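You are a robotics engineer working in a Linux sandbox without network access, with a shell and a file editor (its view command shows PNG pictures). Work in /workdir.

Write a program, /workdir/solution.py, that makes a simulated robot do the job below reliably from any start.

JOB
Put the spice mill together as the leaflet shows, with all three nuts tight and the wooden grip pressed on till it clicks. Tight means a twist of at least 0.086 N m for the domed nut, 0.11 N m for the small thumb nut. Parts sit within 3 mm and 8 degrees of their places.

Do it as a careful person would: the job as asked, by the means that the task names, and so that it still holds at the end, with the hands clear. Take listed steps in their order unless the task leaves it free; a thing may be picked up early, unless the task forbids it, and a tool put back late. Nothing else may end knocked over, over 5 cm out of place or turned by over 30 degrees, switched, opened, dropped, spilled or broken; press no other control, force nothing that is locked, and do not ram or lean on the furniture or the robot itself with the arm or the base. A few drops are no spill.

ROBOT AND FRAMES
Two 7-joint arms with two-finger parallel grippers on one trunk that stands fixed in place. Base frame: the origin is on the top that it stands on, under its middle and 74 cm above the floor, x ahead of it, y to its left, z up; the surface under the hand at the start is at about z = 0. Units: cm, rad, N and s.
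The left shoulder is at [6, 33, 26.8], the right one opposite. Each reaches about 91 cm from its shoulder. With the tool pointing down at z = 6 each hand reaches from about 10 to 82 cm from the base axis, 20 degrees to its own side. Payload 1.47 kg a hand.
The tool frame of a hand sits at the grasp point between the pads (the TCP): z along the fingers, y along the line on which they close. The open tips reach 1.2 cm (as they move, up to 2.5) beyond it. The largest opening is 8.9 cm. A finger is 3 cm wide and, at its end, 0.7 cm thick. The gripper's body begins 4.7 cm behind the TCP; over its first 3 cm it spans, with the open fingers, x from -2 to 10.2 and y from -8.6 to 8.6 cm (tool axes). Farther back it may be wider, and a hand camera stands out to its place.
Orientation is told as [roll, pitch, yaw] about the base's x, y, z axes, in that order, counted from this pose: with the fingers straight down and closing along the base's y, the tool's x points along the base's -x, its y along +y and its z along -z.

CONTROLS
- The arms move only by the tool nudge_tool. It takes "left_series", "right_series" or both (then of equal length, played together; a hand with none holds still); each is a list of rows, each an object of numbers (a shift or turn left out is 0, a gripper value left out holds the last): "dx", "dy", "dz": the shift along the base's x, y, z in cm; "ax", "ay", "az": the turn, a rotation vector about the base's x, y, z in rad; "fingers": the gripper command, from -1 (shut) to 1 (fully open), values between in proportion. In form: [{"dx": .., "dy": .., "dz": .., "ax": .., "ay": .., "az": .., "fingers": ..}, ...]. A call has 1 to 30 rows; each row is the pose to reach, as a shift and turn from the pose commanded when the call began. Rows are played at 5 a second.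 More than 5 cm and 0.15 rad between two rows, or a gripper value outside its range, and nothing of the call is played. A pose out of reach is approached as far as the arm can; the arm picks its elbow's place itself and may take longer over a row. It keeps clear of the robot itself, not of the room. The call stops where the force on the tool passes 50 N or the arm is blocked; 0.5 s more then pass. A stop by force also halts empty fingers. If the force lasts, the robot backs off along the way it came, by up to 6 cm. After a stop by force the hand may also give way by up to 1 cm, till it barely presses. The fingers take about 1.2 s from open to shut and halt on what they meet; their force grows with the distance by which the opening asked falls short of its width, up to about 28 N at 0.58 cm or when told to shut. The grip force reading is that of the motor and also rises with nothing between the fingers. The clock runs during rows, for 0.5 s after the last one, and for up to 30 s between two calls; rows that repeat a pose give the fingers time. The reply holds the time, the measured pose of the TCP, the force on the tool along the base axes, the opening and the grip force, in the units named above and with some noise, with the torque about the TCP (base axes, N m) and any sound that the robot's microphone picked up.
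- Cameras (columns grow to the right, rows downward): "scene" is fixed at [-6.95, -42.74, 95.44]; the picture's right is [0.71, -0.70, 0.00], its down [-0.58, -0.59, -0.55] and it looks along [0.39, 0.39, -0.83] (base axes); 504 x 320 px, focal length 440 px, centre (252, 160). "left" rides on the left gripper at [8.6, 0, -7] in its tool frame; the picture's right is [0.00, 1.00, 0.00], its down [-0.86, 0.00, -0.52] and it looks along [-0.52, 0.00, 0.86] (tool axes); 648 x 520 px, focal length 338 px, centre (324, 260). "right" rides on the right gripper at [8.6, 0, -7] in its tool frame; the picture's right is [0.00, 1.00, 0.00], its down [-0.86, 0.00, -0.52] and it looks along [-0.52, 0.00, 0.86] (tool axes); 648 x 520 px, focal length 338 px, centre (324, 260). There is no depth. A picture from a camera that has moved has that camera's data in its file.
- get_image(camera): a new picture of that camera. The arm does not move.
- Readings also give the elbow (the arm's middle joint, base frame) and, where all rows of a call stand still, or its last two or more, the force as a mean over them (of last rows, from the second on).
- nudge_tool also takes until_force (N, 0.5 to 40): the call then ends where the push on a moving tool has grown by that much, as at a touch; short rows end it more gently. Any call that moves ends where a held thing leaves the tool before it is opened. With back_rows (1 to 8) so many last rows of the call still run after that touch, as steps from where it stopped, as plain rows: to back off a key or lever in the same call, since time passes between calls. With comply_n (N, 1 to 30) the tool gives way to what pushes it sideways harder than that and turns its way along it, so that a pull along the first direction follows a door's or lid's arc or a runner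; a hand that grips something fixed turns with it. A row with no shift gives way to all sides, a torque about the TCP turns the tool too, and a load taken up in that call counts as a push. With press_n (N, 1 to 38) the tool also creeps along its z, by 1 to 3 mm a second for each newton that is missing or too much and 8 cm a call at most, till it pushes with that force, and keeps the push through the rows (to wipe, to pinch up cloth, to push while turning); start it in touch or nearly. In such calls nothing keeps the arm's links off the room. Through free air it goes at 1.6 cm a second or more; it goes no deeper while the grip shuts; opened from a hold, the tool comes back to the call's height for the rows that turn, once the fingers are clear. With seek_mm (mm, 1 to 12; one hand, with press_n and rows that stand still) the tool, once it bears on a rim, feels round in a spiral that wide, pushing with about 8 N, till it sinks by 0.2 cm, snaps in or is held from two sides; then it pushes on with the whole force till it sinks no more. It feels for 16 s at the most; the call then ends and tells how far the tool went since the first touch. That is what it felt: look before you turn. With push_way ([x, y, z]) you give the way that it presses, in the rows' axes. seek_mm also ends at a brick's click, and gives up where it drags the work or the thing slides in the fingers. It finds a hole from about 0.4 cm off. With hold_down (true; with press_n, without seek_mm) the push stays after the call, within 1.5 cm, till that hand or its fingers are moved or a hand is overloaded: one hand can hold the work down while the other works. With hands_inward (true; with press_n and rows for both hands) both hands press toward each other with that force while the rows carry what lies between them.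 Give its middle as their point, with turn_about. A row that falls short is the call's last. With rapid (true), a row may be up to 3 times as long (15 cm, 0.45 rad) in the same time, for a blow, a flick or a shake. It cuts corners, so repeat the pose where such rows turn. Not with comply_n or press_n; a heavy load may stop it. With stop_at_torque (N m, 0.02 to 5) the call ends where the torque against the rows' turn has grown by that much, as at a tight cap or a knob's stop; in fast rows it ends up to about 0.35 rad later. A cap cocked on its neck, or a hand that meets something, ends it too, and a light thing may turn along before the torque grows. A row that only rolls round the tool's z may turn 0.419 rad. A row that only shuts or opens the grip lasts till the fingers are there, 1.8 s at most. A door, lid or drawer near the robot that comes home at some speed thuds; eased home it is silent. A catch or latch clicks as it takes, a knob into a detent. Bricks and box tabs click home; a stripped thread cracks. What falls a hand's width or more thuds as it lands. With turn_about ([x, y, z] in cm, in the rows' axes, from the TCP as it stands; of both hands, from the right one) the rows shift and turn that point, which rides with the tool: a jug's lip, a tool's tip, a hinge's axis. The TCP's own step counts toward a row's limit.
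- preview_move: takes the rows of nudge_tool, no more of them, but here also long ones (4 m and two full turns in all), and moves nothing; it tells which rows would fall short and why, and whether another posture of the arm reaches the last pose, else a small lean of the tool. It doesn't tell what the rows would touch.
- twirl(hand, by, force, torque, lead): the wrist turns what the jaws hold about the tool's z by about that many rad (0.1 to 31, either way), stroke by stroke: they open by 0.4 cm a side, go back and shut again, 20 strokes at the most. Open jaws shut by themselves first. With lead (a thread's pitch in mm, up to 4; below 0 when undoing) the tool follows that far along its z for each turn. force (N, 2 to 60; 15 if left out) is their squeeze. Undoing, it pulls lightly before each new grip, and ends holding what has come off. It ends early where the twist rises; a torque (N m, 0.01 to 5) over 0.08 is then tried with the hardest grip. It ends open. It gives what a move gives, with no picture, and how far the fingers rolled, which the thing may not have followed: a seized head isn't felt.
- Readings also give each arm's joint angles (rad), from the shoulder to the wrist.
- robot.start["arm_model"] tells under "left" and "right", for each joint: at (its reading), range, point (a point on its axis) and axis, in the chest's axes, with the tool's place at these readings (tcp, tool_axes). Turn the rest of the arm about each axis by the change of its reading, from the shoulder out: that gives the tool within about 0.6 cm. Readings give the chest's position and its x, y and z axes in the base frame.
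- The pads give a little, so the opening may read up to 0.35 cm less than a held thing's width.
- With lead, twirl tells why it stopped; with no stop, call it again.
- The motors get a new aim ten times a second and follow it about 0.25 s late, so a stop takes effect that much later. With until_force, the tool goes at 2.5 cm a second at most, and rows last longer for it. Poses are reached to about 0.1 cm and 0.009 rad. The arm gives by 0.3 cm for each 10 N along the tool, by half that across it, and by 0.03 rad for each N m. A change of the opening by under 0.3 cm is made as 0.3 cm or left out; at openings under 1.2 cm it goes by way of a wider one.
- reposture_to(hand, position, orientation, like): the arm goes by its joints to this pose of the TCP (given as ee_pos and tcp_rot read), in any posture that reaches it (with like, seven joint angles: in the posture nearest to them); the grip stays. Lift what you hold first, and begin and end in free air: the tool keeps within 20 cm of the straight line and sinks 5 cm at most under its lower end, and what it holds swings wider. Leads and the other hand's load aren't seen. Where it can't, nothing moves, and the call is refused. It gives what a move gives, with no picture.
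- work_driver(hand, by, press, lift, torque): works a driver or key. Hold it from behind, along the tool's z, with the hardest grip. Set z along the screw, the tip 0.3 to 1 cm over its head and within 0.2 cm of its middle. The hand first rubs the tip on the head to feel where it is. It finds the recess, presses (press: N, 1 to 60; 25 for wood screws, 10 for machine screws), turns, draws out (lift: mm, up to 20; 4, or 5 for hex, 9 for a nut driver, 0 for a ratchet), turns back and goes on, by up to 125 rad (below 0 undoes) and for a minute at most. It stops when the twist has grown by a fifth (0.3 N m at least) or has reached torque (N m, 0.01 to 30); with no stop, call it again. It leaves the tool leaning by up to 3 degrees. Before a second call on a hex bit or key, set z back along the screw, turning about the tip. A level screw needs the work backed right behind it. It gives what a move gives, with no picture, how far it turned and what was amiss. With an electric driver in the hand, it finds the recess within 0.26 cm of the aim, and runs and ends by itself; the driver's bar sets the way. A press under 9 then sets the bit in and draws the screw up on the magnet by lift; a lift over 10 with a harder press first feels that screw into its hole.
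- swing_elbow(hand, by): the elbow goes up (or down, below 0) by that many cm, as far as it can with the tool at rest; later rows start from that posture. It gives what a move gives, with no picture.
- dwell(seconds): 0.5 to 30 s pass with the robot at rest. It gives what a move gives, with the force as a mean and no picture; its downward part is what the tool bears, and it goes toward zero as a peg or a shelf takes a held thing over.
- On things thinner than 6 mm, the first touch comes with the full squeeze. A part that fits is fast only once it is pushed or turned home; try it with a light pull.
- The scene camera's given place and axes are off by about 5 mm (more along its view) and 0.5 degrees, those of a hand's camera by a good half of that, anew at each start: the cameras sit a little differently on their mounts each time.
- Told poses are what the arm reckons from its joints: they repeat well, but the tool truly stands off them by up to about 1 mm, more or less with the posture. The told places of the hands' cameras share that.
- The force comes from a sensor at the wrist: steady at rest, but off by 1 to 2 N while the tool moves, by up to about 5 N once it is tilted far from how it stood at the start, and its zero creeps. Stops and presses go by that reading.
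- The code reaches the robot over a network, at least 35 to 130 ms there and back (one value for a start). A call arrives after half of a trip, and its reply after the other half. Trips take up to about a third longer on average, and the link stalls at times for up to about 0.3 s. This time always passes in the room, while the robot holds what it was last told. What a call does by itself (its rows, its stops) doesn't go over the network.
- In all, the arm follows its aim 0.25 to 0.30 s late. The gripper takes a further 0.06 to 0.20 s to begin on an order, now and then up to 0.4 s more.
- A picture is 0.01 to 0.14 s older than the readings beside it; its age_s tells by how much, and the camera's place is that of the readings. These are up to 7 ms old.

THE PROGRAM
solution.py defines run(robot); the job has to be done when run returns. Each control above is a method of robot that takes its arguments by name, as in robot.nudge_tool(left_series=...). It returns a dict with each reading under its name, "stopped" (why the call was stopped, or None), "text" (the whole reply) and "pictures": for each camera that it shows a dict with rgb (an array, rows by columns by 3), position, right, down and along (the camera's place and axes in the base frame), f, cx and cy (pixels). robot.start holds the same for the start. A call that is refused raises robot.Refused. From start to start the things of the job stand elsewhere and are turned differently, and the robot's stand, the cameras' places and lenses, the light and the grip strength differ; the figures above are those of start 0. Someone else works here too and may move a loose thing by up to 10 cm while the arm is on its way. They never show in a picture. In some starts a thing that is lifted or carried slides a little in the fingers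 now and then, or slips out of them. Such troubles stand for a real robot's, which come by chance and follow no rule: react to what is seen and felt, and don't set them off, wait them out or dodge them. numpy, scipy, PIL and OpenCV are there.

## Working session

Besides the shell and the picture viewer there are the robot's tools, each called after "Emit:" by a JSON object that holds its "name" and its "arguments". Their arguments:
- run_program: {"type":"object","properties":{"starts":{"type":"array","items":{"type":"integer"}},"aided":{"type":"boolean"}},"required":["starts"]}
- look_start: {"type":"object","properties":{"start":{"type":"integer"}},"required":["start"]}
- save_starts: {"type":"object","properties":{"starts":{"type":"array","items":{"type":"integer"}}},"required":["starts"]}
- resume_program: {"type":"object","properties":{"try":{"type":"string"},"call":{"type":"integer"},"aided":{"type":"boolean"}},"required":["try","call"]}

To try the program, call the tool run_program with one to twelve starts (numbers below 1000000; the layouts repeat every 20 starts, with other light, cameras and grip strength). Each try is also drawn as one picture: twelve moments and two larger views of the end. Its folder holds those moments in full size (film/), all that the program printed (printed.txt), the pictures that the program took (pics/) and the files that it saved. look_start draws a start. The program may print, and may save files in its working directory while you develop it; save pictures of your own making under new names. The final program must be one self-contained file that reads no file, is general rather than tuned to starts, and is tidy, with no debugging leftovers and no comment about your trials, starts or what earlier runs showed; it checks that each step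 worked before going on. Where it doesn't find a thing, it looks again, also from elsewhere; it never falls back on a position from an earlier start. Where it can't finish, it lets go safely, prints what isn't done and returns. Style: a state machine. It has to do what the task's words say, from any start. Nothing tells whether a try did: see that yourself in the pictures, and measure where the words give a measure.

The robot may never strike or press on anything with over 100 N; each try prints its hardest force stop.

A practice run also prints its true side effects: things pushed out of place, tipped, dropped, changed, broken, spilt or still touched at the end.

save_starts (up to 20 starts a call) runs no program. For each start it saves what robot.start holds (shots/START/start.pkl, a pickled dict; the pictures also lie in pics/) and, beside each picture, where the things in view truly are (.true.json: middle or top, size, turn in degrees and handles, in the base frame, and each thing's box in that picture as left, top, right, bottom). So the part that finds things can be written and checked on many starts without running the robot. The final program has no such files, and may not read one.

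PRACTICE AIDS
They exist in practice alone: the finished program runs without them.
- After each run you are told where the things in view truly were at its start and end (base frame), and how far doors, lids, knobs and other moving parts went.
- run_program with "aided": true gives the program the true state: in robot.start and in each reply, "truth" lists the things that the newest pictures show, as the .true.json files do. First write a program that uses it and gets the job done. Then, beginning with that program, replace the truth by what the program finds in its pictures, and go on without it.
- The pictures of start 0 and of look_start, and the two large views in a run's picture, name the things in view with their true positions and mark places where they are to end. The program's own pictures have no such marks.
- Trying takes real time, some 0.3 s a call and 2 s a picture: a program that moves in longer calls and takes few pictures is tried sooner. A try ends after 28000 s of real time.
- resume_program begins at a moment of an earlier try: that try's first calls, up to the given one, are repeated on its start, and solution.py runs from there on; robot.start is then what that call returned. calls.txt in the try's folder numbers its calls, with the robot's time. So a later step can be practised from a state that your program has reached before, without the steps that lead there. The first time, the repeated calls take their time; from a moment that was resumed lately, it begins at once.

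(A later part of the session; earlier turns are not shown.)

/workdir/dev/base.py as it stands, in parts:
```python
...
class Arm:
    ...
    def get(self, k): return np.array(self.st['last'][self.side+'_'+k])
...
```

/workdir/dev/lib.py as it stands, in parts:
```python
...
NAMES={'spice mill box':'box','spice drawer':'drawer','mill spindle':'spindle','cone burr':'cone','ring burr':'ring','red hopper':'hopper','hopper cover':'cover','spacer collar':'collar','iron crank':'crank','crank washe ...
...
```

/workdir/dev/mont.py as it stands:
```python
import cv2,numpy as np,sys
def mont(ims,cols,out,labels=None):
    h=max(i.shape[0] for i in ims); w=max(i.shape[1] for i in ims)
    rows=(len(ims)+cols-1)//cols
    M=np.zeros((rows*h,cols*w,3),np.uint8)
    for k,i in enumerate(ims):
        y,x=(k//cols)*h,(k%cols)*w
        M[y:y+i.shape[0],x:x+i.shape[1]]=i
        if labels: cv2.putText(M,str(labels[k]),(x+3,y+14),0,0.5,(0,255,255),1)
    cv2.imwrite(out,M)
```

```bash
cd /workdir && cat src/30_vision.py src/40_body.py src/50_search.py
```

```text
# ---------------------------------------------------------------- pictures and fits

class View:
    """One picture with its camera. What stands in front of the work is listed in `screens`."""

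    def __init__(self, picture, side, mount, screens):
        self.side, self.rgb, self.screens = side, picture["rgb"], screens
        self.told = np.array(picture["position"], float), np.array([picture[k] for k in ("right", "down", "along")], float).T
        self.f, self.centre = picture["f"], np.array([picture["cx"], picture["cy"]]) - 0.5
        self.tone = cv2.GaussianBlur(np.sqrt(self.rgb.astype(np.float32) + 6), (0, 0), 0.7)
        self.set_mount(mount)

    def set_mount(self, mount):
        eye, R = self.told
        self.eye, self.R = eye + R @ mount[:3], R @ turn(mount[3:])

    def project(self, P):
        Q = (P - self.eye) @ self.R
        return self.f * Q[..., :2] / np.maximum(Q[..., 2:], 0.01) + self.centre

    def rays(self, uv):
        flat = (uv - self.centre) / self.f
        return np.concatenate([flat, np.ones(flat.shape[:-1] + (1,))], -1) @ self.R.T

    def sees(self, P):
        seen = (np.abs(self.project(P) - self.centre) < self.centre - 4).all(1)
        for screen in self.screens:
            seen[seen] = ~screen.hides(P[seen], self.eye)
        return seen

    def colours(self, P):
        """Logarithms of red, green and blue at those of the points that are in sight."""
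        P = P[self.sees(P)]
        return np.log(sample(self.rgb, self.project(P)[None])[0] + 8.0) if len(P) else np.zeros((0, 3))

    @cached_property
    def edgels(self):
        """The picture's edge pixels: their rays, the directions of the edges on a level plane, their strengths."""
        gx, gy = (cv2.Sobel(self.tone, cv2.CV_32F, *d, scale=0.125) for d in ((1, 0), (0, 1)))
        v, u = np.nonzero(cv2.Canny((200 * gx).astype(np.int16), (200 * gy).astype(np.int16), 25, 25, L2gradient=True))
        gx, gy = gx[v, u], gy[v, u]
        across = 0.5 * np.arctan2(2 * (gx * gy).sum(1), (gx ** 2 - gy ** 2).sum(1))
        power = (gx ** 2 + gy ** 2).sum(1)
        return np.c_[u, v], np.c_[-np.sin(across), np.cos(across)], power / (power + 0.6)


def sample(image, uv):
    uv = uv.astype(np.float32)
    return cv2.remap(image, uv[..., 0], uv[..., 1], cv2.INTER_LINEAR, borderMode=cv2.BORDER_REPLICATE)


def outline(thing, view):
    """The thing's edges in a picture: points, pixels, outward normals, lengths as seen, and which are contours."""
    P, along, out, length, contour = thing.shape.edges(thing.own(view.eye))
    P, along, out = thing.at(P), along @ thing.R.T, out @ thing.R.T
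    uv = view.project(P)
    normal = unit((view.project(P + 0.01 * along) - uv)[:, ::-1] * [1, -1])
    normal *= np.where(((view.project(P + 0.01 * out) - uv) * normal).sum(1) < 0, -1, 1)[:, None]
    seen = np.linalg.norm(np.cross(along, unit(P - view.eye)), axis=1)
    keep = (seen > 0.25) & view.sees(P + 0.05 * out)
    return P[keep], uv[keep], normal[keep], (length * seen)[keep], contour[keep]


def matches(thing, view, span):
    """For each edge: its point, pixels moved per cm, the distance to the picture's edge, and a weight."""
    P, uv, normal, length, contour = outline(thing, view)
    if len(P) < 3:
        return np.zeros((0, 8))
    s = np.arange(-span - 1, span + 1.01, 0.5)
    profile = sample(view.tone, uv[:, None] + normal[:, None] * s[:, None])
    slope, s = np.linalg.norm(profile[:, 2:] - profile[:, :-2], axis=2), s[1:-1]
    peak = (slope[:, 1:-1] >= slope[:, :-2]) & (slope[:, 1:-1] > slope[:, 2:])
    merit = peak * np.sqrt(slope[:, 1:-1]) * np.exp(-0.5 * (s[1:-1] / (0.8 * span)) ** 2)
    i, k, found = np.arange(len(P)), merit.argmax(1) + 1, merit.max(1) > 0
    before, top, after = slope[i, k - 1], slope[i, k], slope[i, k + 1]
    offset = s[k] + 0.25 * (before - after) / np.minimum(before - 2 * top + after, -1e-6)
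    weight = 4 * length * np.where(contour, 1, 0.6) * top ** 2 / (top ** 2 + 0.6)
    Q = (P - view.eye) @ view.R
    gain = (np.c_[normal, -(normal * Q[:, :2]).sum(1) / Q[:, 2]] * view.f / Q[:, 2:]) @ view.R.T
    return np.c_[P, gain, offset, weight][found]


def solve(J, offset, weight, span, stiffness, pull):
    x = np.zeros(J.shape[1])
    for scale in (1.0, 0.6, 0.35, 0.35):
        w = weight / (1 + ((offset - J @ x) / (scale * max(span, 2))) ** 2) ** 2
        x = np.linalg.solve(stiffness + (J.T * w) @ J, (J.T * w) @ offset - stiffness @ pull)
    return x


FREE = np.diag([0.5, 0.5, 0.5, 1, 1, 1]) ** 2
LEVEL = np.diag([0.5, 0.5, 300, 3000, 3000, 1]) ** 2


def refine(thing, views, spans=(5, 3, 2, 1.5), stiffness=FREE):
    """Moves a thing onto its edges in the pictures; `stiffness` ties its shift and turn to where it began."""
    first = thing
    for span in spans:
        M = np.vstack([matches(thing, view, span) for view in views])
        middle = thing.middle
        pull = np.r_[middle - first.middle, turn_vector(thing.R @ first.R.T)]
        x = solve(np.c_[M[:, 3:6], np.cross(M[:, :3] - middle, M[:, 3:6])], M[:, 6], M[:, 7], span, stiffness, pull)
        R = turn(x[3:]) @ thing.R
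        thing = Thing(thing.shape, R, middle + x[:3] - R @ thing.shape.middle)
    return thing


def calibrate(things, views, mounts):
    """Finds how the hands' cameras sit on their mounts, from things that stand level on the table."""
    sides, things = list(mounts), list(things)
    first = 6 * len(sides)
    stiffness = np.diag(([3] * 3 + [200] * 3) * len(sides) + [0.5] * 3 * len(things)) ** 2
    for span in (8, 6, 4, 3, 2, 1.5):
        rows = []
        for view in views:
            k = 6 * sides.index(view.side)
            for i, thing in enumerate(things):
                M = matches(thing, view, span)
                P, gain = M[:, :3], M[:, 3:6]
                J = np.zeros((len(M), len(stiffness)))
                J[:, k:k + 6] = -np.c_[gain @ view.R, np.cross(P - view.eye, gain) @ view.R]
                J[:, first + 3 * i:first + 3 * i + 3] = np.c_[gain[:, :2], np.cross(P - thing.t, gain)[:, 2]]
                rows.append(np.c_[J, M[:, 6:]])
        A = np.vstack(rows)
        pull = np.concatenate([*mounts.values(), np.zeros(3 * len(things))])
        x = solve(A[:, :-2], A[:, -2], A[:, -1], span, stiffness, pull)
        for k, side in enumerate(sides):
            mounts[side] = mounts[side] + x[6 * k:6 * k + 6]
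        for view in views:
            view.set_mount(mounts[view.side])
        things = [Thing(thing.shape, about_z(a) @ thing.R, thing.t + [dx, dy, 0])
                  for thing, (dx, dy, a) in zip(things, x[first:].reshape(-1, 3))]
    return things


# ---------------------------------------------------------------- the robot's own body

DOWN = np.diag([-1.0, 1.0, -1.0])
CAMERA_AT, CAMERA_ALONG = np.array([8.6, 0, -7.0]), np.array([-0.518, 0, 0.855])
WIDEST = 8.9


def tool_axes(yaw, lean=0.0):
    """Fingers down; a positive lean lifts the camera's side of the hand."""
    return about_z(yaw) @ about_y(lean) @ DOWN


def from_angles(angles):
    return about_z(angles[2]) @ about_y(angles[1]) @ turn([angles[0], 0, 0]) @ DOWN


def to_angles(R):
    M = R @ DOWN
    return [np.arctan2(M[2, 1], M[2, 2]), np.arcsin(np.clip(-M[2, 0], -1, 1)), heading(M)]


def tip_reach(width):
    """How far the fingertips stand beyond the TCP at this opening."""
    return np.sqrt(30.25 - (width / 2 - 0.9) ** 2) - 2.99


def finger_blocks(width):
    tip, blocks = tip_reach(width), []
    for s in both(1):
        inner = s * width / 2
        blocks += [Block(both(1.5), (inner, inner + s * 0.7), (tip - 4.2, tip)),
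                   Block(both(0.8), (inner + s * 0.3, inner + s * 1.35), (tip - 4.2, tip - 0.85)),
                   Block(both(0.9), (inner + s * 0.2, inner + s * 1.9), (tip - 5.2, tip - 3.3))]
    return blocks


def palm_blocks(width):
    tip = tip_reach(width)
    blocks = [Block(both(2.4), both(5.3), (-9, -4.7)), Block(both(4.4), both(4.6), (-20, -9)),
              Block((-6, -3), both(1.8), (-12, -8)), Block((2, 9.5), both(2.2), (-13.5, -8)),
              Block((7, 10.5), both(2.4), (-10.5, -6.3))]
    for s in both(1):
        blocks += [Block(both(0.8), (0, s * 4.3), (-2.2, 0), at=(0, s * (width / 2 + 1.7), tip - 4.2), R=turn([-s * 0.6, 0, 0])),
                   Block(both(0.8), (0, s * min(width / 2 + 5.3, 8.7)), (-9, tip - 6.6))]
    return blocks


def link_block(a, b, radius):
    return Block(both(radius), both(radius), (-radius / 2, np.linalg.norm(b - a) + radius / 2), at=a, R=swing(UP, unit(b - a)))


class Blocks:
    """Many blocks at once, placed by R and t."""
    CORNERS = np.array([[(k >> i) & 1 for i in range(3)] for k in range(8)], bool)

    def __init__(self, blocks, R=np.eye(3), t=np.zeros(3), margin=0.0):
        self.R = R @ np.array([b.R for b in blocks])
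        self.at = np.array([b.at for b in blocks]) @ R.T + t
        self.lo, self.hi = np.array([b.lo for b in blocks]) - margin, np.array([b.hi for b in blocks]) + margin

    def own(self, P):
        return (P[None] - self.at[:, None]) @ self.R

    def hulls(self):
        return np.where(self.CORNERS, self.hi[:, None], self.lo[:, None]) @ self.R.transpose(0, 2, 1) + self.at[:, None]

    def distance(self, P):
        Q = self.own(P)
        return np.linalg.norm(np.maximum(np.maximum(self.lo[:, None] - Q, Q - self.hi[:, None]), 0), axis=2).min(0)

    def hides(self, P, eye):
        Q = self.own(P)
        ray = self.own(eye[None]) - Q + 1e-9
        a, b = (self.lo[:, None] - Q) / ray, (self.hi[:, None] - Q) / ray
        return (np.maximum(np.minimum(a, b).max(2), 0) < np.minimum(np.maximum(a, b).min(2), 1)).any(0)


CAMERA_STAND = Block((-8, 9), both(6), (0, 90))


class Chain:
    """An arm's joints."""

    def __init__(self, start, side):
        model, chest = start["arm_model"][side], np.array(start["chest position"])
        self.rest, self.limits = np.array(model["at"]), np.array(model["range"])
        self.points, self.axes = np.array(model["point"]) + chest, unit(model["axis"])
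        self.tcp, self.tool = np.array(model["tcp"]) + chest, np.array(model["tool_axes"]).T
        self.cross = np.cross(np.eye(3), self.axes[:, None])
        self.cross2 = self.cross @ self.cross

    def forward(self, q):
        """The tool's place and axes, and each joint's place and axis."""
        angle = (q - self.rest)[:, None, None]
        steps = np.eye(3) + np.sin(angle) * self.cross + (1 - np.cos(angle)) * self.cross2
        R, t, points, axes = np.eye(3), np.zeros(3), np.empty((7, 3)), np.empty((7, 3))
        for i in range(7):
            points[i], axes[i] = R @ self.points[i] + t, R @ self.axes[i]
            R = R @ steps[i]
            t = points[i] - R @ self.points[i]
        return R @ self.tcp + t, R @ self.tool, points, axes

    def inverse(self, p, R, q, margin=0.08):
        lo, hi = self.limits[:, 0] + margin, self.limits[:, 1] - margin
        for _ in range(40):
            tcp, tool, points, axes = self.forward(q)
            error = np.r_[(p - tcp) / 30, turn_vector(R @ tool.T)]
            if np.abs(error).max() < 2e-3:
                return q
            J = np.r_[np.cross(axes, tcp - points).T / 30, axes.T]
            for _ in range(2):
                step = J.T @ np.linalg.solve(J @ J.T + 1e-4 * np.eye(6), error)
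                blocked = ((q <= lo) & (step < 0)) | ((q >= hi) & (step > 0))
                if not blocked.any():
                    break
                J[:, blocked] = 0
            q = np.clip(q + step * min(1, 0.5 / (np.abs(step).max() + 1e-9)), lo, hi)
        return None

    def link_blocks(self, q):
        """The column, the upper arm, the forearm and the wrist."""
        tcp, tool, points, _ = self.forward(q)
        return [link_block(points[0] * [1, 1, 0], points[0], 5.5), link_block(points[1], points[3], 6.5),
                link_block(points[3], points[4], 6), link_block(points[4], tcp - 19 * tool[:, 2], 5)]


# ---------------------------------------------------------------- searching for things

class Relief:
    """How strongly the pictures agree on a level edge, for each place in a region and each direction."""
    WAYS, RISE = 8, 0.6

    def __init__(self, views, lo, hi, cell):
        self.views, self.lo, self.cell = views, np.array(lo, float), cell
        self.size = np.ceil((np.array(hi) - lo) / cell).astype(int)
        self.layers, self.sight = {}, {}

    def weights(self, z):
        """For each picture, how well it sees each place at about this height."""
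        z = 3 * (z // 3) + 1.5
        if z not in self.sight:
            coarse = self.size // 5 + 1
            axes = [self.lo[k] + (np.arange(coarse[k]) + 0.5) * self.size[k] * self.cell / coarse[k] for k in (0, 1)]
            P = np.stack(np.meshgrid(*axes, [z], indexing="ij"), -1).reshape(-1, 3)
            maps = [view.sees(P) * np.maximum(unit(view.eye - P)[:, 2], 0) ** 2 for view in self.views]
            self.sight[z] = [m.reshape(coarse).astype(np.float32) for m in maps]
        return [cv2.resize(m, self.size[::-1]) for m in self.sight[z]]

    def layer(self, level):
        if level not in self.layers:
            z = level * self.RISE
            total, weights = np.zeros((self.WAYS, *self.size), np.float32), self.weights(z)
            for view, weight in zip(self.views, weights):
                uv, along, strength = view.edgels
                a, b = (ray * (z - view.eye[2]) / np.minimum(ray[:, 2:], -1e-3)
                        for ray in (view.rays(uv), view.rays(uv + along)))
                cells = np.round(((a + view.eye)[:, :2] - self.lo) / self.cell).astype(int)
                k = np.flatnonzero(((cells >= 0) & (cells < self.size)).all(1))
                k = k[np.argsort(strength[k])]
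                marks = np.zeros(total.shape, np.float32)
                way = self.way(b[k] - a[k])
                for step, share in ((-1, 0.6), (1, 0.6), (0, 1)):
                    marks[(way + step) % self.WAYS, cells[k, 0], cells[k, 1]] = share * strength[k]
                for plane, marked in zip(total, marks):
                    plane += weight * np.maximum(marked, 0.75 * cv2.dilate(marked, np.ones((3, 3))))
            total /= sum(weights) + 0.4
            self.layers[level] = (255 * np.maximum(total - 0.5 * total.mean(0), 0)).astype(np.uint8)
        return self.layers[level]

    def way(self, along):
        return np.round(np.arctan2(along[:, 1], along[:, 0]) * self.WAYS / np.pi).astype(int) % self.WAYS

    def score(self, thing):
        """How well the thing's edges are met when it is shifted to each place."""
        P, along, _, length, contour = thing.shape.edges(thing.own(thing.middle + 300 * UP))
        P, along = thing.at(P), along @ thing.R.T
        share = np.cumsum(length * np.hypot(along[:, 0], along[:, 1]) * np.where(contour, 1, 0.5) * (P[:, 2] < self.ceiling))
        k = np.searchsorted(share, (np.arange(64) + 0.5) / 64 * share[-1])
        total = np.zeros(self.size, np.uint16)
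        for (i, j), z, way in zip(np.round(P[k, :2] / self.cell).astype(int), P[k, 2], self.way(along[k])):
            source = self.layer(int(round(z / self.RISE)))[way, max(i, 0):self.size[0] + min(i, 0), max(j, 0):self.size[1] + min(j, 0)]
            total[max(-i, 0):max(-i, 0) + source.shape[0], max(-j, 0):max(-j, 0) + source.shape[1]] += source
        return (total >> 6).astype(np.uint8)

    def peaks(self, poses, count, each):
        """The best places for a thing, each with its few best poses."""
        self.ceiling = min(pose.t[2] for pose in poses) + 9
        maps = np.array([self.score(pose) for pose in poses])
        best, reach, places = maps.max(0), int(0.8 / self.cell), []
        for _ in range(count):
            i, j = np.unravel_index(best.argmax(), best.shape)
            i0, j0 = max(i - reach, 0), max(j - reach, 0)
            window = maps[:, i0:i + reach + 1, j0:j + reach + 1]
            things = []
            for k in np.argsort(window.max((1, 2)))[::-1][:each]:
                spot = self.lo + self.cell * np.add(np.unravel_index(window[k].argmax(), window.shape[1:]), (i0, j0))
                things.append(Thing(poses[k].shape, poses[k].R, poses[k].t + [*spot, 0]))
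            places.append((best[i, j] / 255, things))
            best[max(i - 2 * reach, 0):i + 2 * reach + 1, max(j - 2 * reach, 0):j + 2 * reach + 1] = 0
        return places


def resting(shape, R, floor):
    """The shape turned by R, with its middle over the origin and its lowest point on the floor."""
    return Thing(shape, R, [*-(R @ shape.middle)[:2], floor - (shape.skin @ R[2]).min()])


def leanings(*rings):
    return [turn(angle * np.array([np.cos(a), np.sin(a), 0])) for angle, count in rings for a in circle(count)]


@lru_cache(None)
def poses_of(name):
    """The ways in which a thing may stand or lie."""
    if name in ("box", "board"):
        return [resting(SHAPES[name], about_z(a), 0) for a in circle(96)[:48]]
    if name == "leaflet":
        return [resting(SHAPES[name], about_z(a), 0) for a in np.linspace(-0.3, 0.3, 16)]
    tipped = leanings((0, 1), (0.35, 6))
    if name == "drawer":
        turns = [about_z(a) for a in circle(48)]
    elif name == "hopper":
        turns = [lean @ about_z(a) for a in circle(36)[:18] for lean in leanings((0, 1), (0.2, 4))]
    elif name == "crank":
        turns = [about_z(a) @ turn(v) for a in circle(40)
                 for v in ([0, 0, 0], [0.55, 0, 0], [-0.55, 0, 0], [0, 0.17, 0], [0, -0.17, 0], [np.pi, 0, 0])]
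    elif name == "spindle":
        turns = leanings((np.pi / 2, 48))
    elif name == "ring":
        turns = [lean @ about_z(a) for a in circle(8)[:4] for lean in tipped + leanings((np.pi, 1))]
    elif name in ("cover", "washer"):
        turns = tipped + leanings((2.8, 6) if name == "cover" else (0.7, 8))
    else:
        turns = tipped + leanings((0.65, 10), (1.15, 12), (np.pi / 2, 16), (2.4, 10), (np.pi, 1))
    return [resting(SHAPES[name], R, floor) for R in turns for floor in (0, BOARD_TOP)]


def support(thing, views):
    """The share of the thing's edges that the pictures show, and their worth summed over a picture."""
    found = whole = count = 0
    for view in views:
        P, uv, normal, length, contour = outline(thing, view)
        if len(P) < 8:
            continue
        along = normal[:, ::-1] * [1, -1]
        line = sample(view.tone, uv[:, None] + normal[:, None] * np.array([-1.2, -0.6, 0, 0.6, 1.2])[:, None])
        across = (((line[:, 2:] - line[:, :3]) / 1.2) ** 2).sum(2).max(1)
        ends = sample(view.tone, uv[:, None] + along[:, None] * np.array([-0.8, 0.8])[:, None])
        askew = (((ends[:, 1] - ends[:, 0]) / 1.6) ** 2).sum(1)
        weight = length * np.where(contour, 1, 0.5)
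        found, whole, count = found + weight @ (across / (across + 6 * askew + 0.5)), whole + weight.sum(), count + 1
    return (found / whole, (found - 0.3 * whole) / (count + 0.5)) if count else (0, 0)


def shade(thing, views, woods):
    """The thing's lightness, redness and yellowness against the table's wood."""
    P = thing.at(thing.shape.skin[::len(thing.shape.skin) // 150 + 1])
    seen = [view.colours(P[~thing.hides(P, view.eye)]) - woods[view.side] for view in views]
    seen = [np.median(colours, 0) for colours in seen if len(colours) > 5]
    if not seen:
        return np.full(3, 9.0)
    r, g, b = np.median(seen, 0)
    return np.array([(r + g + b) / 3, r - g, g - b])


def wood_colour(views):
    P = np.stack(np.meshgrid(np.linspace(5, 50, 30), np.linspace(-55, 55, 60), [0]), -1).reshape(-1, 3)
    colours = np.vstack([view.colours(P) for view in views])
    warmth = colours[:, 0] - colours[:, 2]
    low, high = np.percentile(warmth, [50, 85])
    return np.median(colours[(warmth > low) & (warmth < high)], 0)
```

```bash
cd /workdir && cat dev/lib.py dev/build.py dev/t_find.py dev/t_find2.py dev/t_stat.py dev/t_label.py dev/data.py; cat solution.py | head -80
```

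```text
import sys,time,pickle,json,glob; sys.path.insert(0,'/workdir/dev')
import build
open('/workdir/dev/sol.py','w').write(build.source())
from sol import *
from data import survey as survey_data
from mont import mont
np.set_printoptions(precision=2,suppress=True,linewidth=200)
cv2.setNumThreads(1)
NAMES={'spice mill box':'box','spice drawer':'drawer','mill spindle':'spindle','cone burr':'cone','ring burr':'ring','red hopper':'hopper','hopper cover':'cover','spacer collar':'collar','iron crank':'crank','crank washer':'washer','small thumb nut':'thumb nut','domed nut':'domed nut','wooden crank grip':'grip','spice mill leaflet':'leaflet','burr board':'board','crank board':'board'}
def overlay(view,things,size=360,margin=1.25,dots=True,focus=None):
    if not isinstance(things,list): things=[things]
    uv=view.project((focus or things[0]).at((focus or things[0]).shape.skin))
    c=(uv.min(0)+uv.max(0))/2; s=size/((uv.max(0)-uv.min(0)).max()*margin)
    M=np.array([[-s,0,size/2+s*c[0]],[0,-s,size/2+s*c[1]]])
    im=cv2.warpAffine(view.rgb,M,(size,size),flags=cv2.INTER_CUBIC)[:,:,::-1].copy()
    if dots:
        for th in things:
            P,uv,n,l,co=outline(th,view)
            for p,e in zip(uv@M[:,:2].T+M[:,2],co):
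                cv2.circle(im,tuple(np.round(p*16).astype(int)),14,(0,255,0) if e else (255,0,255),-1,cv2.LINE_AA,4)
    return im
def loadpic(f):
    p=json.load(open(f[:-4]+'.json')); p['rgb']=cv2.imread(f)[:,:,::-1].copy(); return p
import glob,sys
def source(debug=None):
    s=''.join(open(f).read() for f in sorted(glob.glob('/workdir/src/[0-9]*.py')))
    if debug: s+='\n\n'+open(f'/workdir/src/{debug}.py').read()
    return s.rstrip('\n')+'\n'
if __name__=='__main__':
    open('/workdir/solution.py','w').write(source(sys.argv[1] if len(sys.argv)>1 else None))
from lib import *
S0=pickle.load(open('shots/0/start.pkl','rb'))
CH={s:Chain(S0,s) for s in('left','right')}
def screens(l,side):
    out=[]
    for s in CH:
        R=from_angles(l[s+'_tcp_rot']); p=np.array(l[s+'_ee_pos']); w=l[s+'_grip_width']
        fb=finger_blocks(w); pb=palm_blocks(w); lb=CH[s].link_blocks(np.array(l[s+'_joint angles']))
        if s==side: out+=[Blocks(fb+pb[-4:],R,p,0.05),Blocks(lb[:2])]
        else: out+=[Blocks(fb+pb,R,p),Blocks(lb)]
    return out
def views_of(s):
    log,tr=survey_data(s)
    return [View(e['pic'],e['side'],np.zeros(6),screens(e['last'],e['side'])) for e in log],tr
def near(tr,name,th):
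    return min(np.linalg.norm(np.array(t['centre'][:2])-th.middle[:2]) for t in tr if NAMES.get(t['name'])==name)
if __name__=='__main__':
  for s in map(int,sys.argv[1:]):
    vs,tr=views_of(s); t0=time.time()
    rel=Relief(vs,(-4,-66),(68,66),0.4)
    out=[]; th=[]
    for name,yaws,n in (('box',circle(72)[:36],1),('board',circle(120)[:60],2),('leaflet',np.linspace(-.2,.2,11),1)):
        pk=rel.peaks([resting(SHAPES[name],about_z(a),0) for a in yaws],8,1)
        out.append((name,[(round(sc,2),round(near(tr,name,t[0]),1)) for sc,t in pk]))
    print(s,round(time.time()-t0,1)); [print('  ',o[0],' '.join(f'{a}@{b}' for a,b in o[1])) for o in out]
from t_find import *
def fixtures(vs):
    rel=Relief(vs,(-4,-66),(68,66),0.4)
    th=[t[0] for name,n in (('box',1),('board',2)) for sc,t in rel.peaks(poses_of(name),n,1)]
    m={'left':np.zeros(6),'right':np.zeros(6)}
    th=calibrate(th,vs,m)
    leaf=refine(rel.peaks(poses_of('leaflet'),1,1)[0][1][0],vs,stiffness=LEVEL)
    return th,leaf,m
def err(tr,name,th):
    t=min((t for t in tr if NAMES.get(t['name'])==name),key=lambda t:np.linalg.norm(np.array(t['centre'][:2])-th.middle[:2]))
    return np.linalg.norm(np.array(t['centre'])-th.middle),t['tilt']
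if __name__=='__main__':
  for s in map(int,sys.argv[1:]):
    vs,tr=views_of(s); t0=time.time()
    th,leaf,m=fixtures(vs)
    woods={k:wood_colour([v for v in vs if v.side==k]) for k in m}
    for v in vs: v.screens+=[th[0],leaf]
    rel=Relief(vs,(-4,-62),(58,56),0.25); rec=[]
    for name in ('drawer','hopper','cover','crank','ring','cone','collar','thumb nut','domed nut','grip'):
        t1=time.time(); pk=rel.peaks(poses_of(name),12,3); t2=time.time()
        for k,(sc,ts) in enumerate(pk):
            for t in ts:
                use=[v for v in vs if v.sees(t.middle[None])[0]]
                if not use: continue
                t=refine(t,use,(3,2,1.5)); su=support(t,use); sh=shade(t,use,woods)
                rec.append((name,k,sc,*su,*sh,*err(tr,name,t),np.degrees(tilt(t.R)),*t.middle,len(use)))
        print(s,name,round(t2-t1,1),round(time.time()-t2,1),[r[1] for r in rec if r[0]==name and r[8]<1],flush=True)
    pickle.dump(rec,open(f'/tmp/rec{s}.pkl','wb'))
import pickle,numpy as np
np.set_printoptions(precision=2,suppress=True,linewidth=220)
R={s:pickle.load(open(f'/tmp/rec{s}.pkl','rb')) for s in range(20)}
for name in ('drawer','hopper','cover','crank','ring','cone','collar','thumb nut','domed nut','grip'):
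    T=[];F=[];miss=[]
    for s in R:
        r=np.array([x[1:] for x in R[s] if x[0]==name])
        t=r[r[:,7]<0.7]
        for k in range(2 if name=='thumb nut' else 1):
            if not len(t): miss.append(s); continue
            b=t[t[:,3].argmax()]; T.append([s,*b]); t=t[np.linalg.norm(t[:,10:12]-b[10:12],axis=1)>1.5]
        F+=[[s,*x] for x in r[r[:,7]>2]]
    T=np.array(T);F=np.array(F)
    print(name,'miss',miss,'rank',T[:,1].max(),'err',T[:,8].max().round(2),'tilt err',[(int(t[0]),int(t[9]),int(t[10])) for t in T if abs(t[9]-t[10])>7])
    print('   min',T[:,2:8].min(0),'max',T[:,2:8].max(0))
    lo=T[:,5:8].min(0)-[.2,.06,.08]; hi=T[:,5:8].max(0)+[.2,.06,.08]
    G=F[((F[:,5:8]>lo)&(F[:,5:8]<hi)).all(1)]; G=G[np.argsort(-G[:,4])[:3]]
    for g in G: print('      false',g[0],g[2:8],g[11:15])
from t_find2 import *
ims=[]
for s in (0,3,12,13):
    vs,tr=views_of(s); th,leaf,m=fixtures(vs); b=th[0]
    t=[t for t in tr if t['name']=='spice mill box'][0]
    if abs(wrap(heading(b.R)-np.radians(t['yaw']+90)))>1: b=Thing(b.shape,about_z(np.pi)@b.R,b.t)
    Y,Z=np.meshgrid(np.linspace(6,-6,240),np.linspace(8,0,160)); P=b.at(np.stack([0*Y-6,Y,Z],-1))
    use=sorted(vs,key=lambda v:unit(b.own(v.eye)-[-6,0,5])[0]+9*(not v.sees(b.at([[-6.1,0,5]]))[0]))[:4]
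    ims+=[sample(v.rgb,v.project(P))[:,:,::-1] for v in use]; print(s,leaf.t,heading(leaf.R),[t['centre'] for t in tr if 'leaflet' in t['name']],[unit(b.own(v.eye)-[-6,0,5])[0].round(2) for v in use])
mont(ims,8,'m1.png')
import pickle,glob,numpy as np
def survey(s):
    f=[f for r in ('018','019','020') for f in glob.glob(f'/workdir/runs/{r}_start{s}/log.pkl')][0]
    log=[e for e in pickle.load(open(f,'rb')) if e['tag']=='survey']
    truth=[]
    for e in log:
        for t in e['truth']:
            if not any(o['name']==t['name'] and np.allclose(o['centre'],t['centre'],atol=0.3) for o in truth): truth.append(t)
    return log,truth
import numpy as np, cv2, pickle, json
from scipy.spatial.transform import Rotation as Rot
np.set_printoptions(precision=2,suppress=True,linewidth=200)
R0 = np.diag([-1.0, 1.0, -1.0])
CAM_P = np.array([8.6, 0, -7.0])

def rpy2R(rpy):
    return Rot.from_euler('xyz', rpy).as_matrix() @ R0
def R2rpy(R):
    return Rot.from_matrix(R @ R0.T).as_euler('xyz')
def rv(v):
    return Rot.from_rotvec(v).as_matrix()
def down(yaw=0.0, pitch=0.0, roll=0.0):
    return rv([0,0,yaw]) @ rv([0,pitch,0]) @ rv([roll,0,0]) @ R0

class Arm:
    def __init__(self, robot, side, st):
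        self.robot, self.side, self.st = robot, side, st
        st.setdefault('log', [])
    @property
    def p(self): return np.array(self.st['last'][self.side+'_ee_pos'], float)
    @property
    def R(self): return rpy2R(self.st['last'][self.side+'_tcp_rot'])
    def get(self, k): return np.array(self.st['last'][self.side+'_'+k])
    def rows(self, rows, **kw):
        self.st['n'] = self.st.get('n', 0) + 1
        if self.st['n'] > 400: raise RuntimeError('call budget')
        r = self.robot.nudge_tool(**{self.side+'_series': [{k: float(v) for k, v in row.items()} for row in rows]}, **kw)
        self.st['last'] = r
        return r
    def show(self, tag=''):
        r = self.st['last']
        known = ('clock','left_','right_','chest','left joints','right joints')
        extra = [l for l in r['text'].split('\n') if not l.startswith(known)]
        print(tag, f"t={r['clock']}", self.p, self.get('tcp_rot'), 'F', self.get('ft_force'), 'T', self.get('ft_torque'), 'w', self.get('grip_width'), self.get('gripper_force'), *extra)
    def grip(self, w, hold=0):
        f = -1 if w <= 0 else min(1, w/8.9*2-1)
        return self.rows([dict(fingers=f)]*(1+hold))
    def move(self, p=None, R=None, fingers=None, step=4.0, hold=0, **kw):
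        p = self.p if p is None else np.array(p, float)
        R = self.R if R is None else R
        for _ in range(3):
            d = p - self.p
            w = Rot.from_matrix(R @ self.R.T).as_rotvec()
            n = max(1, int(np.ceil(max(np.linalg.norm(d)/step, np.linalg.norm(w)/0.14))))
            m = min(n, 30-hold)
            rows = []
            for i in list(range(1, m+1)) + [m]*hold:
                a, b = d*i/n, w*i/n
                row = dict(dx=a[0], dy=a[1], dz=a[2], ax=b[0], ay=b[1], az=b[2])
                if fingers is not None: row['fingers'] = fingers
                rows.append(row)
            r = self.rows(rows, **kw)
            if r['stopped']:
                self.show('STOP')
                return r
            if 'out of reach' in r['text']:
                self.show('SHORT'); raise RuntimeError('fell short')
            if m == n: return r
        raise RuntimeError('move too long')
    def look(self, target, dist, R):
        along = R @ np.array([-0.518, 0, 0.855])
        c = np.array(target) - along*dist
        self.move(c - R @ CAM_P, R, hold=2)
        return self.pic()
    def pic(self, tag=''):
        r = self.robot.get_image(camera=self.side)
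        self.st['log'].append(dict(side=self.side, tag=tag, pic=r['pictures'][self.side], truth=r.get('truth'), last={k: v for k, v in self.st['last'].items() if k not in ('pictures','truth')}))
        return r['pictures'][self.side]
def save(st):
    pickle.dump(st['log'], open('log.pkl', 'wb'))
def tip(w): return np.sqrt(30.25-(w/2-0.9)**2)-2.99
def fing(w): return min(1, w/8.9*2-1)
def skew(a): return np.array([[0,-a[2],a[1]],[a[2],0,-a[0]],[-a[1],a[0],0]])
class Kin:
    def __init__(s, start, side):
        m=start['arm_model'][side]; o=np.array(start['chest position'])
        s.q0=np.array(m['at']); s.lim=np.array(m['range']); s.pt=np.array(m['point'])+o; s.ax=np.array(m['axis']); s.ax/=np.linalg.norm(s.ax,axis=1,keepdims=True)
        s.tcp=np.array(m['tcp'])+o; s.Rt=np.array(m['tool_axes']).T
        s.K=np.array([skew(a) for a in s.ax]); s.K2=s.K@s.K
```

```bash
cd /workdir; cat dev/exp.py dev/run_lib.py
```

```text
def skew(a): return np.array([[0,-a[2],a[1]],[a[2],0,-a[0]],[-a[1],a[0],0]])
class Kin:
    def __init__(s, start, side):
        m=start['arm_model'][side]; o=np.array(start['chest position'])
        s.q0=np.array(m['at']); s.lim=np.array(m['range']); s.pt=np.array(m['point'])+o; s.ax=np.array(m['axis']); s.ax/=np.linalg.norm(s.ax,axis=1,keepdims=True)
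        s.tcp=np.array(m['tcp'])+o; s.Rt=np.array(m['tool_axes']).T
        s.K=np.array([skew(a) for a in s.ax]); s.K2=s.K@s.K
    def fk(s,q):
        d=q-s.q0
        Rs=np.eye(3)+np.sin(d)[:,None,None]*s.K+(1-np.cos(d))[:,None,None]*s.K2
        R=np.eye(3); t=np.zeros(3); P=[];A=[]
        for i in range(7):
            p=R@s.pt[i]+t; P.append(p); A.append(R@s.ax[i])
            R=R@Rs[i]; t=p-R@s.pt[i]
        return R@s.tcp+t,R@s.Rt,np.array(P),np.array(A)
    def ik(s,p,R,q,margin=0.05,it=60):
        q=q.copy()
        for _ in range(it):
            t,Rt,P,A=s.fk(q)
            e=np.r_[(p-t)/30,cv2.Rodrigues(R@Rt.T)[0].ravel()]
            if np.abs(e).max()<1e-3: return q
            J=np.r_[np.cross(A,t-P).T/30,A.T]
            for k in range(2):
                dq=J.T@np.linalg.solve(J@J.T+1e-4*np.eye(6),e)
                blk=((q<=s.lim[:,0]+margin)&(dq<0))|((q>=s.lim[:,1]-margin)&(dq>0))
                if not blk.any(): break
                J[:,blk]=0
            q=np.clip(q+dq*min(1,0.4/(np.abs(dq).max()+1e-9)),s.lim[:,0]+margin,s.lim[:,1]-margin)
        return None

def plan(A,p,R):
    k=A.kin; sg=1 if A.side=='right' else -1
    w=p-R[:,2]*22-k.pt[1]; az=np.arctan2(w[1],w[0]); best=None
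    for sw in (0,-0.5,0.5):
      for q7 in (-2.4,0,2.4):
        q=k.ik(p,R,np.array([sg*az-0.8*sw,-0.4,sw,2.3,0,1.0,q7]),margin=0.1)
        if q is None: continue
        c=abs(q[2])+0.5*abs(q[4])+3*max(0,abs(q[6])-2.6)+2*max(0,0.5-q[5])+0.05*np.abs(q-A.get('joint angles')).sum()
        if best is None or c<best[0]: best=(c,q)
    return best[1]
def goto(A,p,R):
    p=np.array(p,float); q=plan(A,p,R); t0=A.st['last']['clock']
    A.st['last']=A.robot.reposture_to(hand=A.side,position=[float(x) for x in p],orientation=[float(x) for x in R2rpy(R)],like=[float(x) for x in q])
    print('goto',q,A.get('joint angles'),A.p-p,round(A.st['last']['clock']-t0,1),A.st['last']['stopped'])
def Z(a): return rv([0,0,np.radians(a)])
def setup(robot):
    st = {'last': robot.start}
    L = Arm(robot, 'left', st); Rr = Arm(robot, 'right', st)
    S0={'chest position':[0.01,0,26.79],'arm_model':AM}
    L.kin=Kin(S0,'left'); Rr.kin=Kin(S0,'right')
    return st,L,Rr
def fine(A,p,R):
    A.move(p,R,hold=2,step=2.5)
    if np.linalg.norm(A.p-p)>0.04: A.move(p,R,hold=2)
def pick(A,Rp,tp,at,w,Rt,extra=1.4):
    """tips' middle at part point `at`; returns part pose in tool"""
    g=tp+Rp@np.array(at)-Rt[:,2]*tip(w)
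    goto(A,[g[0],g[1],max(20,g[2]+8)],Rt); A.grip(min(8.9,w+extra))
    A.move(g-Rt[:,2]*3,Rt); fine(A,g,Rt); A.grip(0,1); A.show('pick')
    H=(A.R.T@Rp, A.R.T@(tp-A.p))
    A.move(A.p+[0,0,3],step=1.5); A.pic('held')
    return H
def tool(H,Rp,tp):
    R=Rp@H[0].T
    return tp-R@H[1],R
def truth(A,*names):
    A.pic('chk')
    for t in A.st['log'][-1]['truth']:
        if any(n in t['name'] for n in names): print('  TRUE',t['name'],t['centre'],t['yaw'],t['tilt'],t['foot_top_z'], {k:v for k,v in t.items() if k not in ('name','centre','size','yaw','tilt','foot_top_z','box')})
AM={'left': {'at': [1.04842, -0.37088, -0.3817, 2.16595, -0.13875, 1.32139, -2.41815], 'range': [[-3.05433, 3.05433], [-2.02458, 2.05949], [-3.05433, 3.05433], [-0.05236, 3.15905], [-3.05433, 3.05433], [-1.65806, 3.10669], [-3.05433, 3.05433]], 'point': [[6.0, 33.0, 0.0], [6.0, 33.0, 0.0], [0.7, 42.2, 27.31], [4.66, 39.24, 29.08], [31.65, 16.79, 28.16], [31.65, 16.79, 28.16], [37.35, 11.73, 18.49]], 'axis': [[0.0, 0.0, -1.0], [0.8666, 0.4989, 0.0], [0.1808, -0.3141, -0.932], [0.6311, 0.7639, -0.135], [-0.726, 0.6429, 0.244], [0.6628, 0.7488, -0.0009], [-0.0016, 0.0026, 1.0]], 'slides': [False, False, False, False, False, False, False], 'tcp': [37.38, 11.69, 3.51], 'tool_axes': [[-1.0, 0.0012, -0.0016], [0.0012, 1.0, -0.0026], [0.0016, -0.0026, -1.0]]}, 'right': {'at': [1.27741, -0.78103, -0.71611, 2.19336, -0.48084, 1.58825, -2.42653], 'range': [[-3.05433, 3.05433], [-2.02458, 2.05949], [-3.05433, 3.05433], [-0.05236, 3.15905], [-3.05433, 3.05433], [-1.65806, 3.10669], [-3.05433, 3.05433]], 'point': [[6.0, -33.0, 0.0], [6.0, -33.0, 0.0], [0.04, -52.75, 20.81], [4.15, -51.05, 23.6], [32.27, -31.39, 31.07], [32.27, -31.39, 31.07], [38.01, -26.41, 21.37]], 'axis': [[0.0, 0.0, 1.0], [-0.9573, 0.2891, 0.0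], [-0.2036, -0.674, 0.7102], [-0.5874, 0.6644, 0.4622], [0.7551, 0.6554, 0.0174], [-0.6555, 0.7552, -0.0003], [0.0001, -0.0003, -1.0]], 'slides': [False, False, False, False, False, False, False], 'tcp': [38.01, -26.41, 6.39], 'tool_axes': [[-1.0, 0.0002, -0.0001], [0.0002, 1.0, -0.0003], [0.0001, -0.0003, -1.0]]}}
def T(A,name):
    A.pic('chk')
    L=[t for t in A.st['log'][-1]['truth'] if name in t['name']]
    return L
def strokes(A,c,y0,y1,n,torque,w=2.9,pitch=0.1):
    """from the gripping pose at yaw y1: n strokes about centre c"""
    rows=[]; p=A.p; yaw=A.get('tcp_rot')[2]
    yaw=y1+(yaw-y1+np.pi)%(2*np.pi)-np.pi
    m=int(np.ceil(abs(y1-y0)/0.41)); z=c[2]
    def row(a,f,dz=0): rows.append(dict(dx=c[0]-p[0],dy=c[1]-p[1],dz=z-p[2]+dz,az=a-yaw,fingers=f))
    a=yaw
    for k in range(n):
        row(a-0.004,fing(w)); row(a,fing(w))
        mm=int(np.ceil(abs(a-y0)/0.41))
        for i in range(1,mm+1): row(a+(y0-a)*i/mm,fing(w))
        row(y0+0.004,-1); row(y0,-1)
        for i in range(1,m+1):
            z-=pitch*abs(y1-y0)/m/6.283; row(y0+(y1-y0)*i/m,-1)
        a=y1
    r=A.rows(rows,stop_at_torque=torque); c[2]=z
    return r
def screw(A,c,y0,y1,name,per=2,w=2.9):
    for k in range(22):
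        r=strokes(A,c,y0,y1,per,0.07,w); A.show('stroke')
        F=A.get('ft_force'); c[:2]+=0.008*F[:2]
        if k%3==0 or r['stopped']: truth(A,name,'box','spindle')
        if r['stopped'] and abs(A.get('ft_torque')[2])>0.05: break
def tighten(A,n=12):
    for k in range(n):
        A.rows([dict(az=-0.03),dict(az=-0.06),dict(az=-0.06),dict(az=-0.06)]); A.show('tight')
        if abs(A.get('ft_torque')[2])>0.2: break
```

View /workdir/start0/pics/000_scene.png

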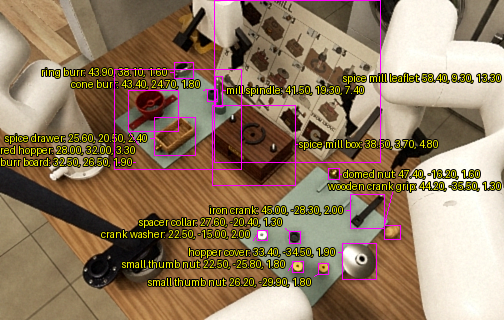

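```bash
cd /workdir && cat > dev/t_lay.py <<'E'
from lib import *
for s in range(20):
    log,tr=survey_data(s)
    print(s,' '.join(f"{NAMES.get(t['name'],t['name'])[:5]}{'B' if 'burr board' in t['name'] else ''}({t['centre'][0]:.0f},{t['centre'][1]:.0f}"+(f" y{t['yaw']:.0f}" if NAMES.get(t['name']) in('box','board','crank','drawer') else '')+(f" T{t['tilt']:.0f}" if t['tilt']>3 and 'leaf' not in t['name'] else '')+')' for t in sorted(tr,key=lambda t:NAMES.get(t['name'],'z')) if t['name'] in NAMES and 'leaf' not in t['name']))
print([t for t in survey_data(0)[1] if t['name'] not in NAMES or 'board' in t['name']])
E
python dev/t_lay.py; cat dev/run_e.py | head -50
```

```text
0 boardB(32,26 y-90) board(32,-22 y-90) box(38,4 y-88) colla(28,-20) cone(43,25) cover(33,-34 T11) crank(45,-28 y-2) domed(47,-16 T32) drawe(26,20 y-90) grip(44,-36 T88) hoppe(28,32) ring(44,38 T18) spind(42,19) thumb(22,-26) thumb(26,-30) washe(22,-15)
1 board(32,-12 y-90) boardB(32,36 y-90) box(38,11 y-100) colla(33,-2) cone(45,33) cover(35,-14) crank(46,-4 y-170 T9) domed(38,-25 T23) drawe(26,30 y-90) grip(45,-17 T90) hoppe(28,42) ring(42,46) spind(42,29) thumb(26,-15) thumb(8,-21) washe(22,-5)
2 board(32,-12 y-90) boardB(32,36 y-90) box(35,10 y-93) colla(47,-23 T27) cone(36,30) cover(32,-13) crank(40,-13 y-99 T33) domed(35,-23) drawe(26,30 y-90) grip(52,-15 T88) hoppe(28,42) ring(41,39) spind(42,29) thumb(25,-26) thumb(17,-15) washe(22,-5)
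3 board(32,-12 y-90) boardB(32,36 y-90) box(36,12 y-96) colla(47,-16 T26) cone(43,34) cover(30,-15) crank(43,-8 y-18) domed(36,-0 T25) drawe(26,30 y-90) grip(40,-25 T88) hoppe(28,42) ring(42,44) spind(42,29) thumb(21,-16) thumb(21,-30) washe(22,-5)
4 board(32,-18 y-90) boardB(32,32 y-90) box(36,7 y-91) colla(37,-12) cone(38,30) cover(29,-21) crank(45,-20 y17) domed(48,-12 T21) drawe(26,26 y-90) grip(46,-30 T57) hoppe(28,37) ring(43,39) spind(42,24) thumb(20,-20) thumb(26,-34) washe(22,-10)
5 boardB(32,26 y-90) board(32,-22 y-90) box(40,2 y-91) colla(33,-21) cone(43,15 T22) cover(34,-30) crank(48,-20 y88 T41) domed(28,-15) drawe(26,20 y-90) grip(42,-21 T90) hoppe(28,32) ring(43,32) spind(42,19) thumb(9,-23) thumb(17,-34 T67) washe(22,-15)
6 board(32,-12 y-90) boardB(32,36 y-90) box(38,14 y-88) colla(44,-15) cone(44,36) cover(31,-3) crank(45,-22 y-29) domed(22,-10) drawe(26,30 y-90) grip(42,-2 T90) hoppe(28,42) ring(43,43) spind(42,29) thumb(19,-15) thumb(31,-30) washe(22,-5)
7 boardB(32,26 y-90) board(32,-22 y-90) box(35,3 y-90) colla(47,-32 T28) cone(42,26) cover(33,-28) crank(44,-16 y41) domed(25,-21) drawe(33,19 y24) grip(42,-27 T90) hoppe(28,32) ring(42,34) spind(42,19) thumb(12,-23) thumb(27,-39) washe(22,-15)
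8 boardB(28,26 y-90) board(28,-22 y-90) box(32,0 y-91) colla(39,-14) cone(39,26) cover(30,-31) crank(36,-20 y-169) domed(18,-20) drawe(21,20 y-90) grip(24,-23 T90) hoppe(23,32) ring(36,34) spind(36,19) thumb(14,-22) thumb(16,-27) washe(18,-15)
9 boardB(32,22 y-90) board(32,-28 y-90) box(37,-5 y-86) colla(37,-18) cone(38,13) cover(32,-28) crank(44,-40 y-109 T7) domed(43,-30) drawe(26,16 y-90) grip(37,-41 T90) hoppe(36,31) ring(45,33 T14) spind(42,14) thumb(17,-26) thumb(22,-44) washe(22,-20)
10 boardB(28,26 y-90) board(28,-22 y-90) box(31,3 y-85) colla(31,-12) cone(39,24) cover(27,-25) crank(39,-17 y-5) domed(43,-28 T22) drawe(21,20 y-90) grip(39,-8 T88) hoppe(23,32) ring(36,34) spind(36,19) thumb(16,-22) thumb(20,-38) washe(18,-15)
11 board(28,-18 y-90) boardB(28,32 y-90) box(34,9 y-89) colla(42,-11 T31) cone(32,22) cover(28,-23) crank(34,-12 y-134 T9) domed(24,-12) drawe(21,26 y-90) grip(35,-24 T90) hoppe(23,37) ring(36,34) spind(36,24) thumb(18,-21) thumb(1,-21) washe(18,-10)
12 board(28,-18 y-90) boardB(28,32 y-90) box(30,7 y65) colla(27,-17) cone(36,28) cover(28,-27) crank(43,-17 y-69 T13) domed(32,-11) drawe(21,26 y-90) grip(36,-30 T143) hoppe(23,37) ring(36,38) spind(36,24) thumb(5,-20) thumb(15,-27) washe(18,-10)
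13 boardB(32,26 y-90) board(32,-22 y-90) box(35,2 y-175) colla(30,-11 T29) cone(37,16) cover(36,-22) crank(44,-14 y14) domed(28,-24) drawe(26,20 y-90) grip(35,-31 T90) hoppe(28,32) ring(42,32) spind(42,19) thumb(17,-23) thumb(24,-37) washe(22,-15)
14 boardB(32,26 y-90) board(32,-22 y-90) box(36,3 y-86) colla(34,-11 T32) cone(36,18) cover(33,-28) crank(41,-20 y-25) domed(32,-21) drawe(26,20 y-90) grip(39,-38 T88) hoppe(28,32) ring(42,34) spind(42,19) thumb(14,-24 T180) thumb(18,-38) washe(22,-15)
15 board(32,-12 y-90) boardB(32,36 y-90) box(38,12 y-79) colla(32,-11) cone(35,30) cover(39,-24 T14) crank(41,-8 y-2 T39) domed(48,-17 T26) drawe(26,30 y-90) grip(28,-7 T90) hoppe(28,42) ring(42,47) spind(42,29) thumb(11,-14) thumb(27,-17) washe(22,-5)
16 board(28,-18 y-90) boardB(28,32 y-90) box(32,7 y-88) colla(33,-14) cone(32,26) cover(28,-23) crank(33,-6 y-169 T18) domed(23,-14) drawe(21,26 y-90) grip(40,-28 T90) hoppe(23,37) ring(38,34) spind(36,24) thumb(21,-21) thumb(21,-35) washe(18,-10)
17 boardB(32,26 y-90) board(32,-22 y-90) box(39,0 y-83) colla(43,-34 T33) cone(41,24) cover(33,-23) crank(41,-13 y8) domed(22,-20) drawe(26,20 y-90) grip(45,-19 T88) hoppe(39,35) ring(36,16) spind(42,19) thumb(31,-32) thumb(8,-21) washe(22,-15)
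18 boardB(32,6 y-90) board(32,-42 y-90) box(37,-18 y-91) colla(47,-53 T28) cone(34,-5 T24) cover(28,-45) crank(33,-32 y166) domed(42,-51) drawe(26,0 y-90) grip(38,-39 T90) hoppe(28,12) ring(41,16) spind(42,-1) thumb(12,-45) thumb(8,-54) washe(22,-35)
19 board(28,-18 y-90) boardB(28,32 y-90) box(34,5 y-86) colla(32,-28) cone(33,28) cover(30,-19) crank(43,-19 y-46 T8) domed(18,-16) drawe(21,26 y-90) grip(23,-14 T90) hoppe(23,37) ring(38,39) spind(36,24) thumb(13,-16) thumb(9,-21) washe(18,-10)
[{'name': 'burr board', 'centre': [32.5, 26.5, 1.9], 'size': [22.0, 28.0, 3.8], 'yaw': -90.0, 'tilt': 0, 'foot_top_z': [0.0, 3.8]}, {'name': 'yellow napkin', 'centre': [59.1, 47.2, 2.1], 'corners': [[64.1, 57.1, 0.6], [57.9, 57.3, 0.4], [52.1, 41.0, 1.5], [58.2, 37.3, 0.1]], 'top_z': 6.8, 'own_corners': [[64.1, 57.1, 0.6], [58.9, 49.1, 0.1], [58.2, 37.3, 0.1], [59.7, 49.0, 6.4]], 'lies_open': 0.17}, {'name': 'crank board', 'centre': [32.5, -22.5, 1.3], 'size': [22.0, 28.0, 2.5], 'yaw': -90.0, 'tilt': 0, 'foot_top_z': [0.0, 2.5]}]
import time
AL=np.array([-0.518,0,0.855])
SURVEY=[(40,4,36,0.1,0.15),(42,36,36,1.3,0.45),(24,52,38,1.9,0.55),(20,22,40,1.5,0.2),(22,24,38,3.1,0.3),(32,22,36,4.5,0.6)]
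def run(robot):
    st={'last':robot.start}; print('begin',time.time())
    L=Arm(robot,'left',st); Rr=Arm(robot,'right',st)
    L.kin=Kin(robot.start,'left'); Rr.kin=Kin(robot.start,'right')
    try:
        st['last']=robot.nudge_tool(left_series=[dict(fingers=-0.9)],right_series=[dict(fingers=-0.9)])
        goto(Rr,[20,-55,32],down(-2.0))
        for A,sg in ((L,1),(Rr,-1)):
            for x,y,D,yaw,lean in SURVEY:
                R=down(sg*yaw,lean); goto(A,np.array([x,sg*y,0])-R@AL*D-R@CAM_P,R); A.pic('survey')
            goto(A,[20,sg*55,32],down(sg*2.0+(3.14 if 0 else 0)))
        box=[t for e in st['log'] for t in e['truth'] if 'mill box' in t['name']][0]
        turn=-np.radians((box['yaw']+90+180)%360-180)
        if abs(turn)>0.5:
            A=L; c=np.array([*box['centre'][:2],0]); az=np.arctan2(c[1]-33,c[0]-6); y0=az+np.pi-turn/2
            goto(A,c+[0,0,26],down(y0)); A.grip(7.6); A.move(c+[0,0,13],down(y0)); A.move(c+[0,0,7.35+tip(6.4)],down(y0),until_force=5); A.grip(0); A.show('ring')
            n=int(abs(turn)/0.14)+1; A.rows([dict(az=turn*i/n,dz=0.1) for i in range(1,n+1)]); A.show('turned')
            A.grip(7.6); A.move(A.p+[0,0,14]); truth(A,'mill box')
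    finally:
        save(st); print('end',time.time())
```

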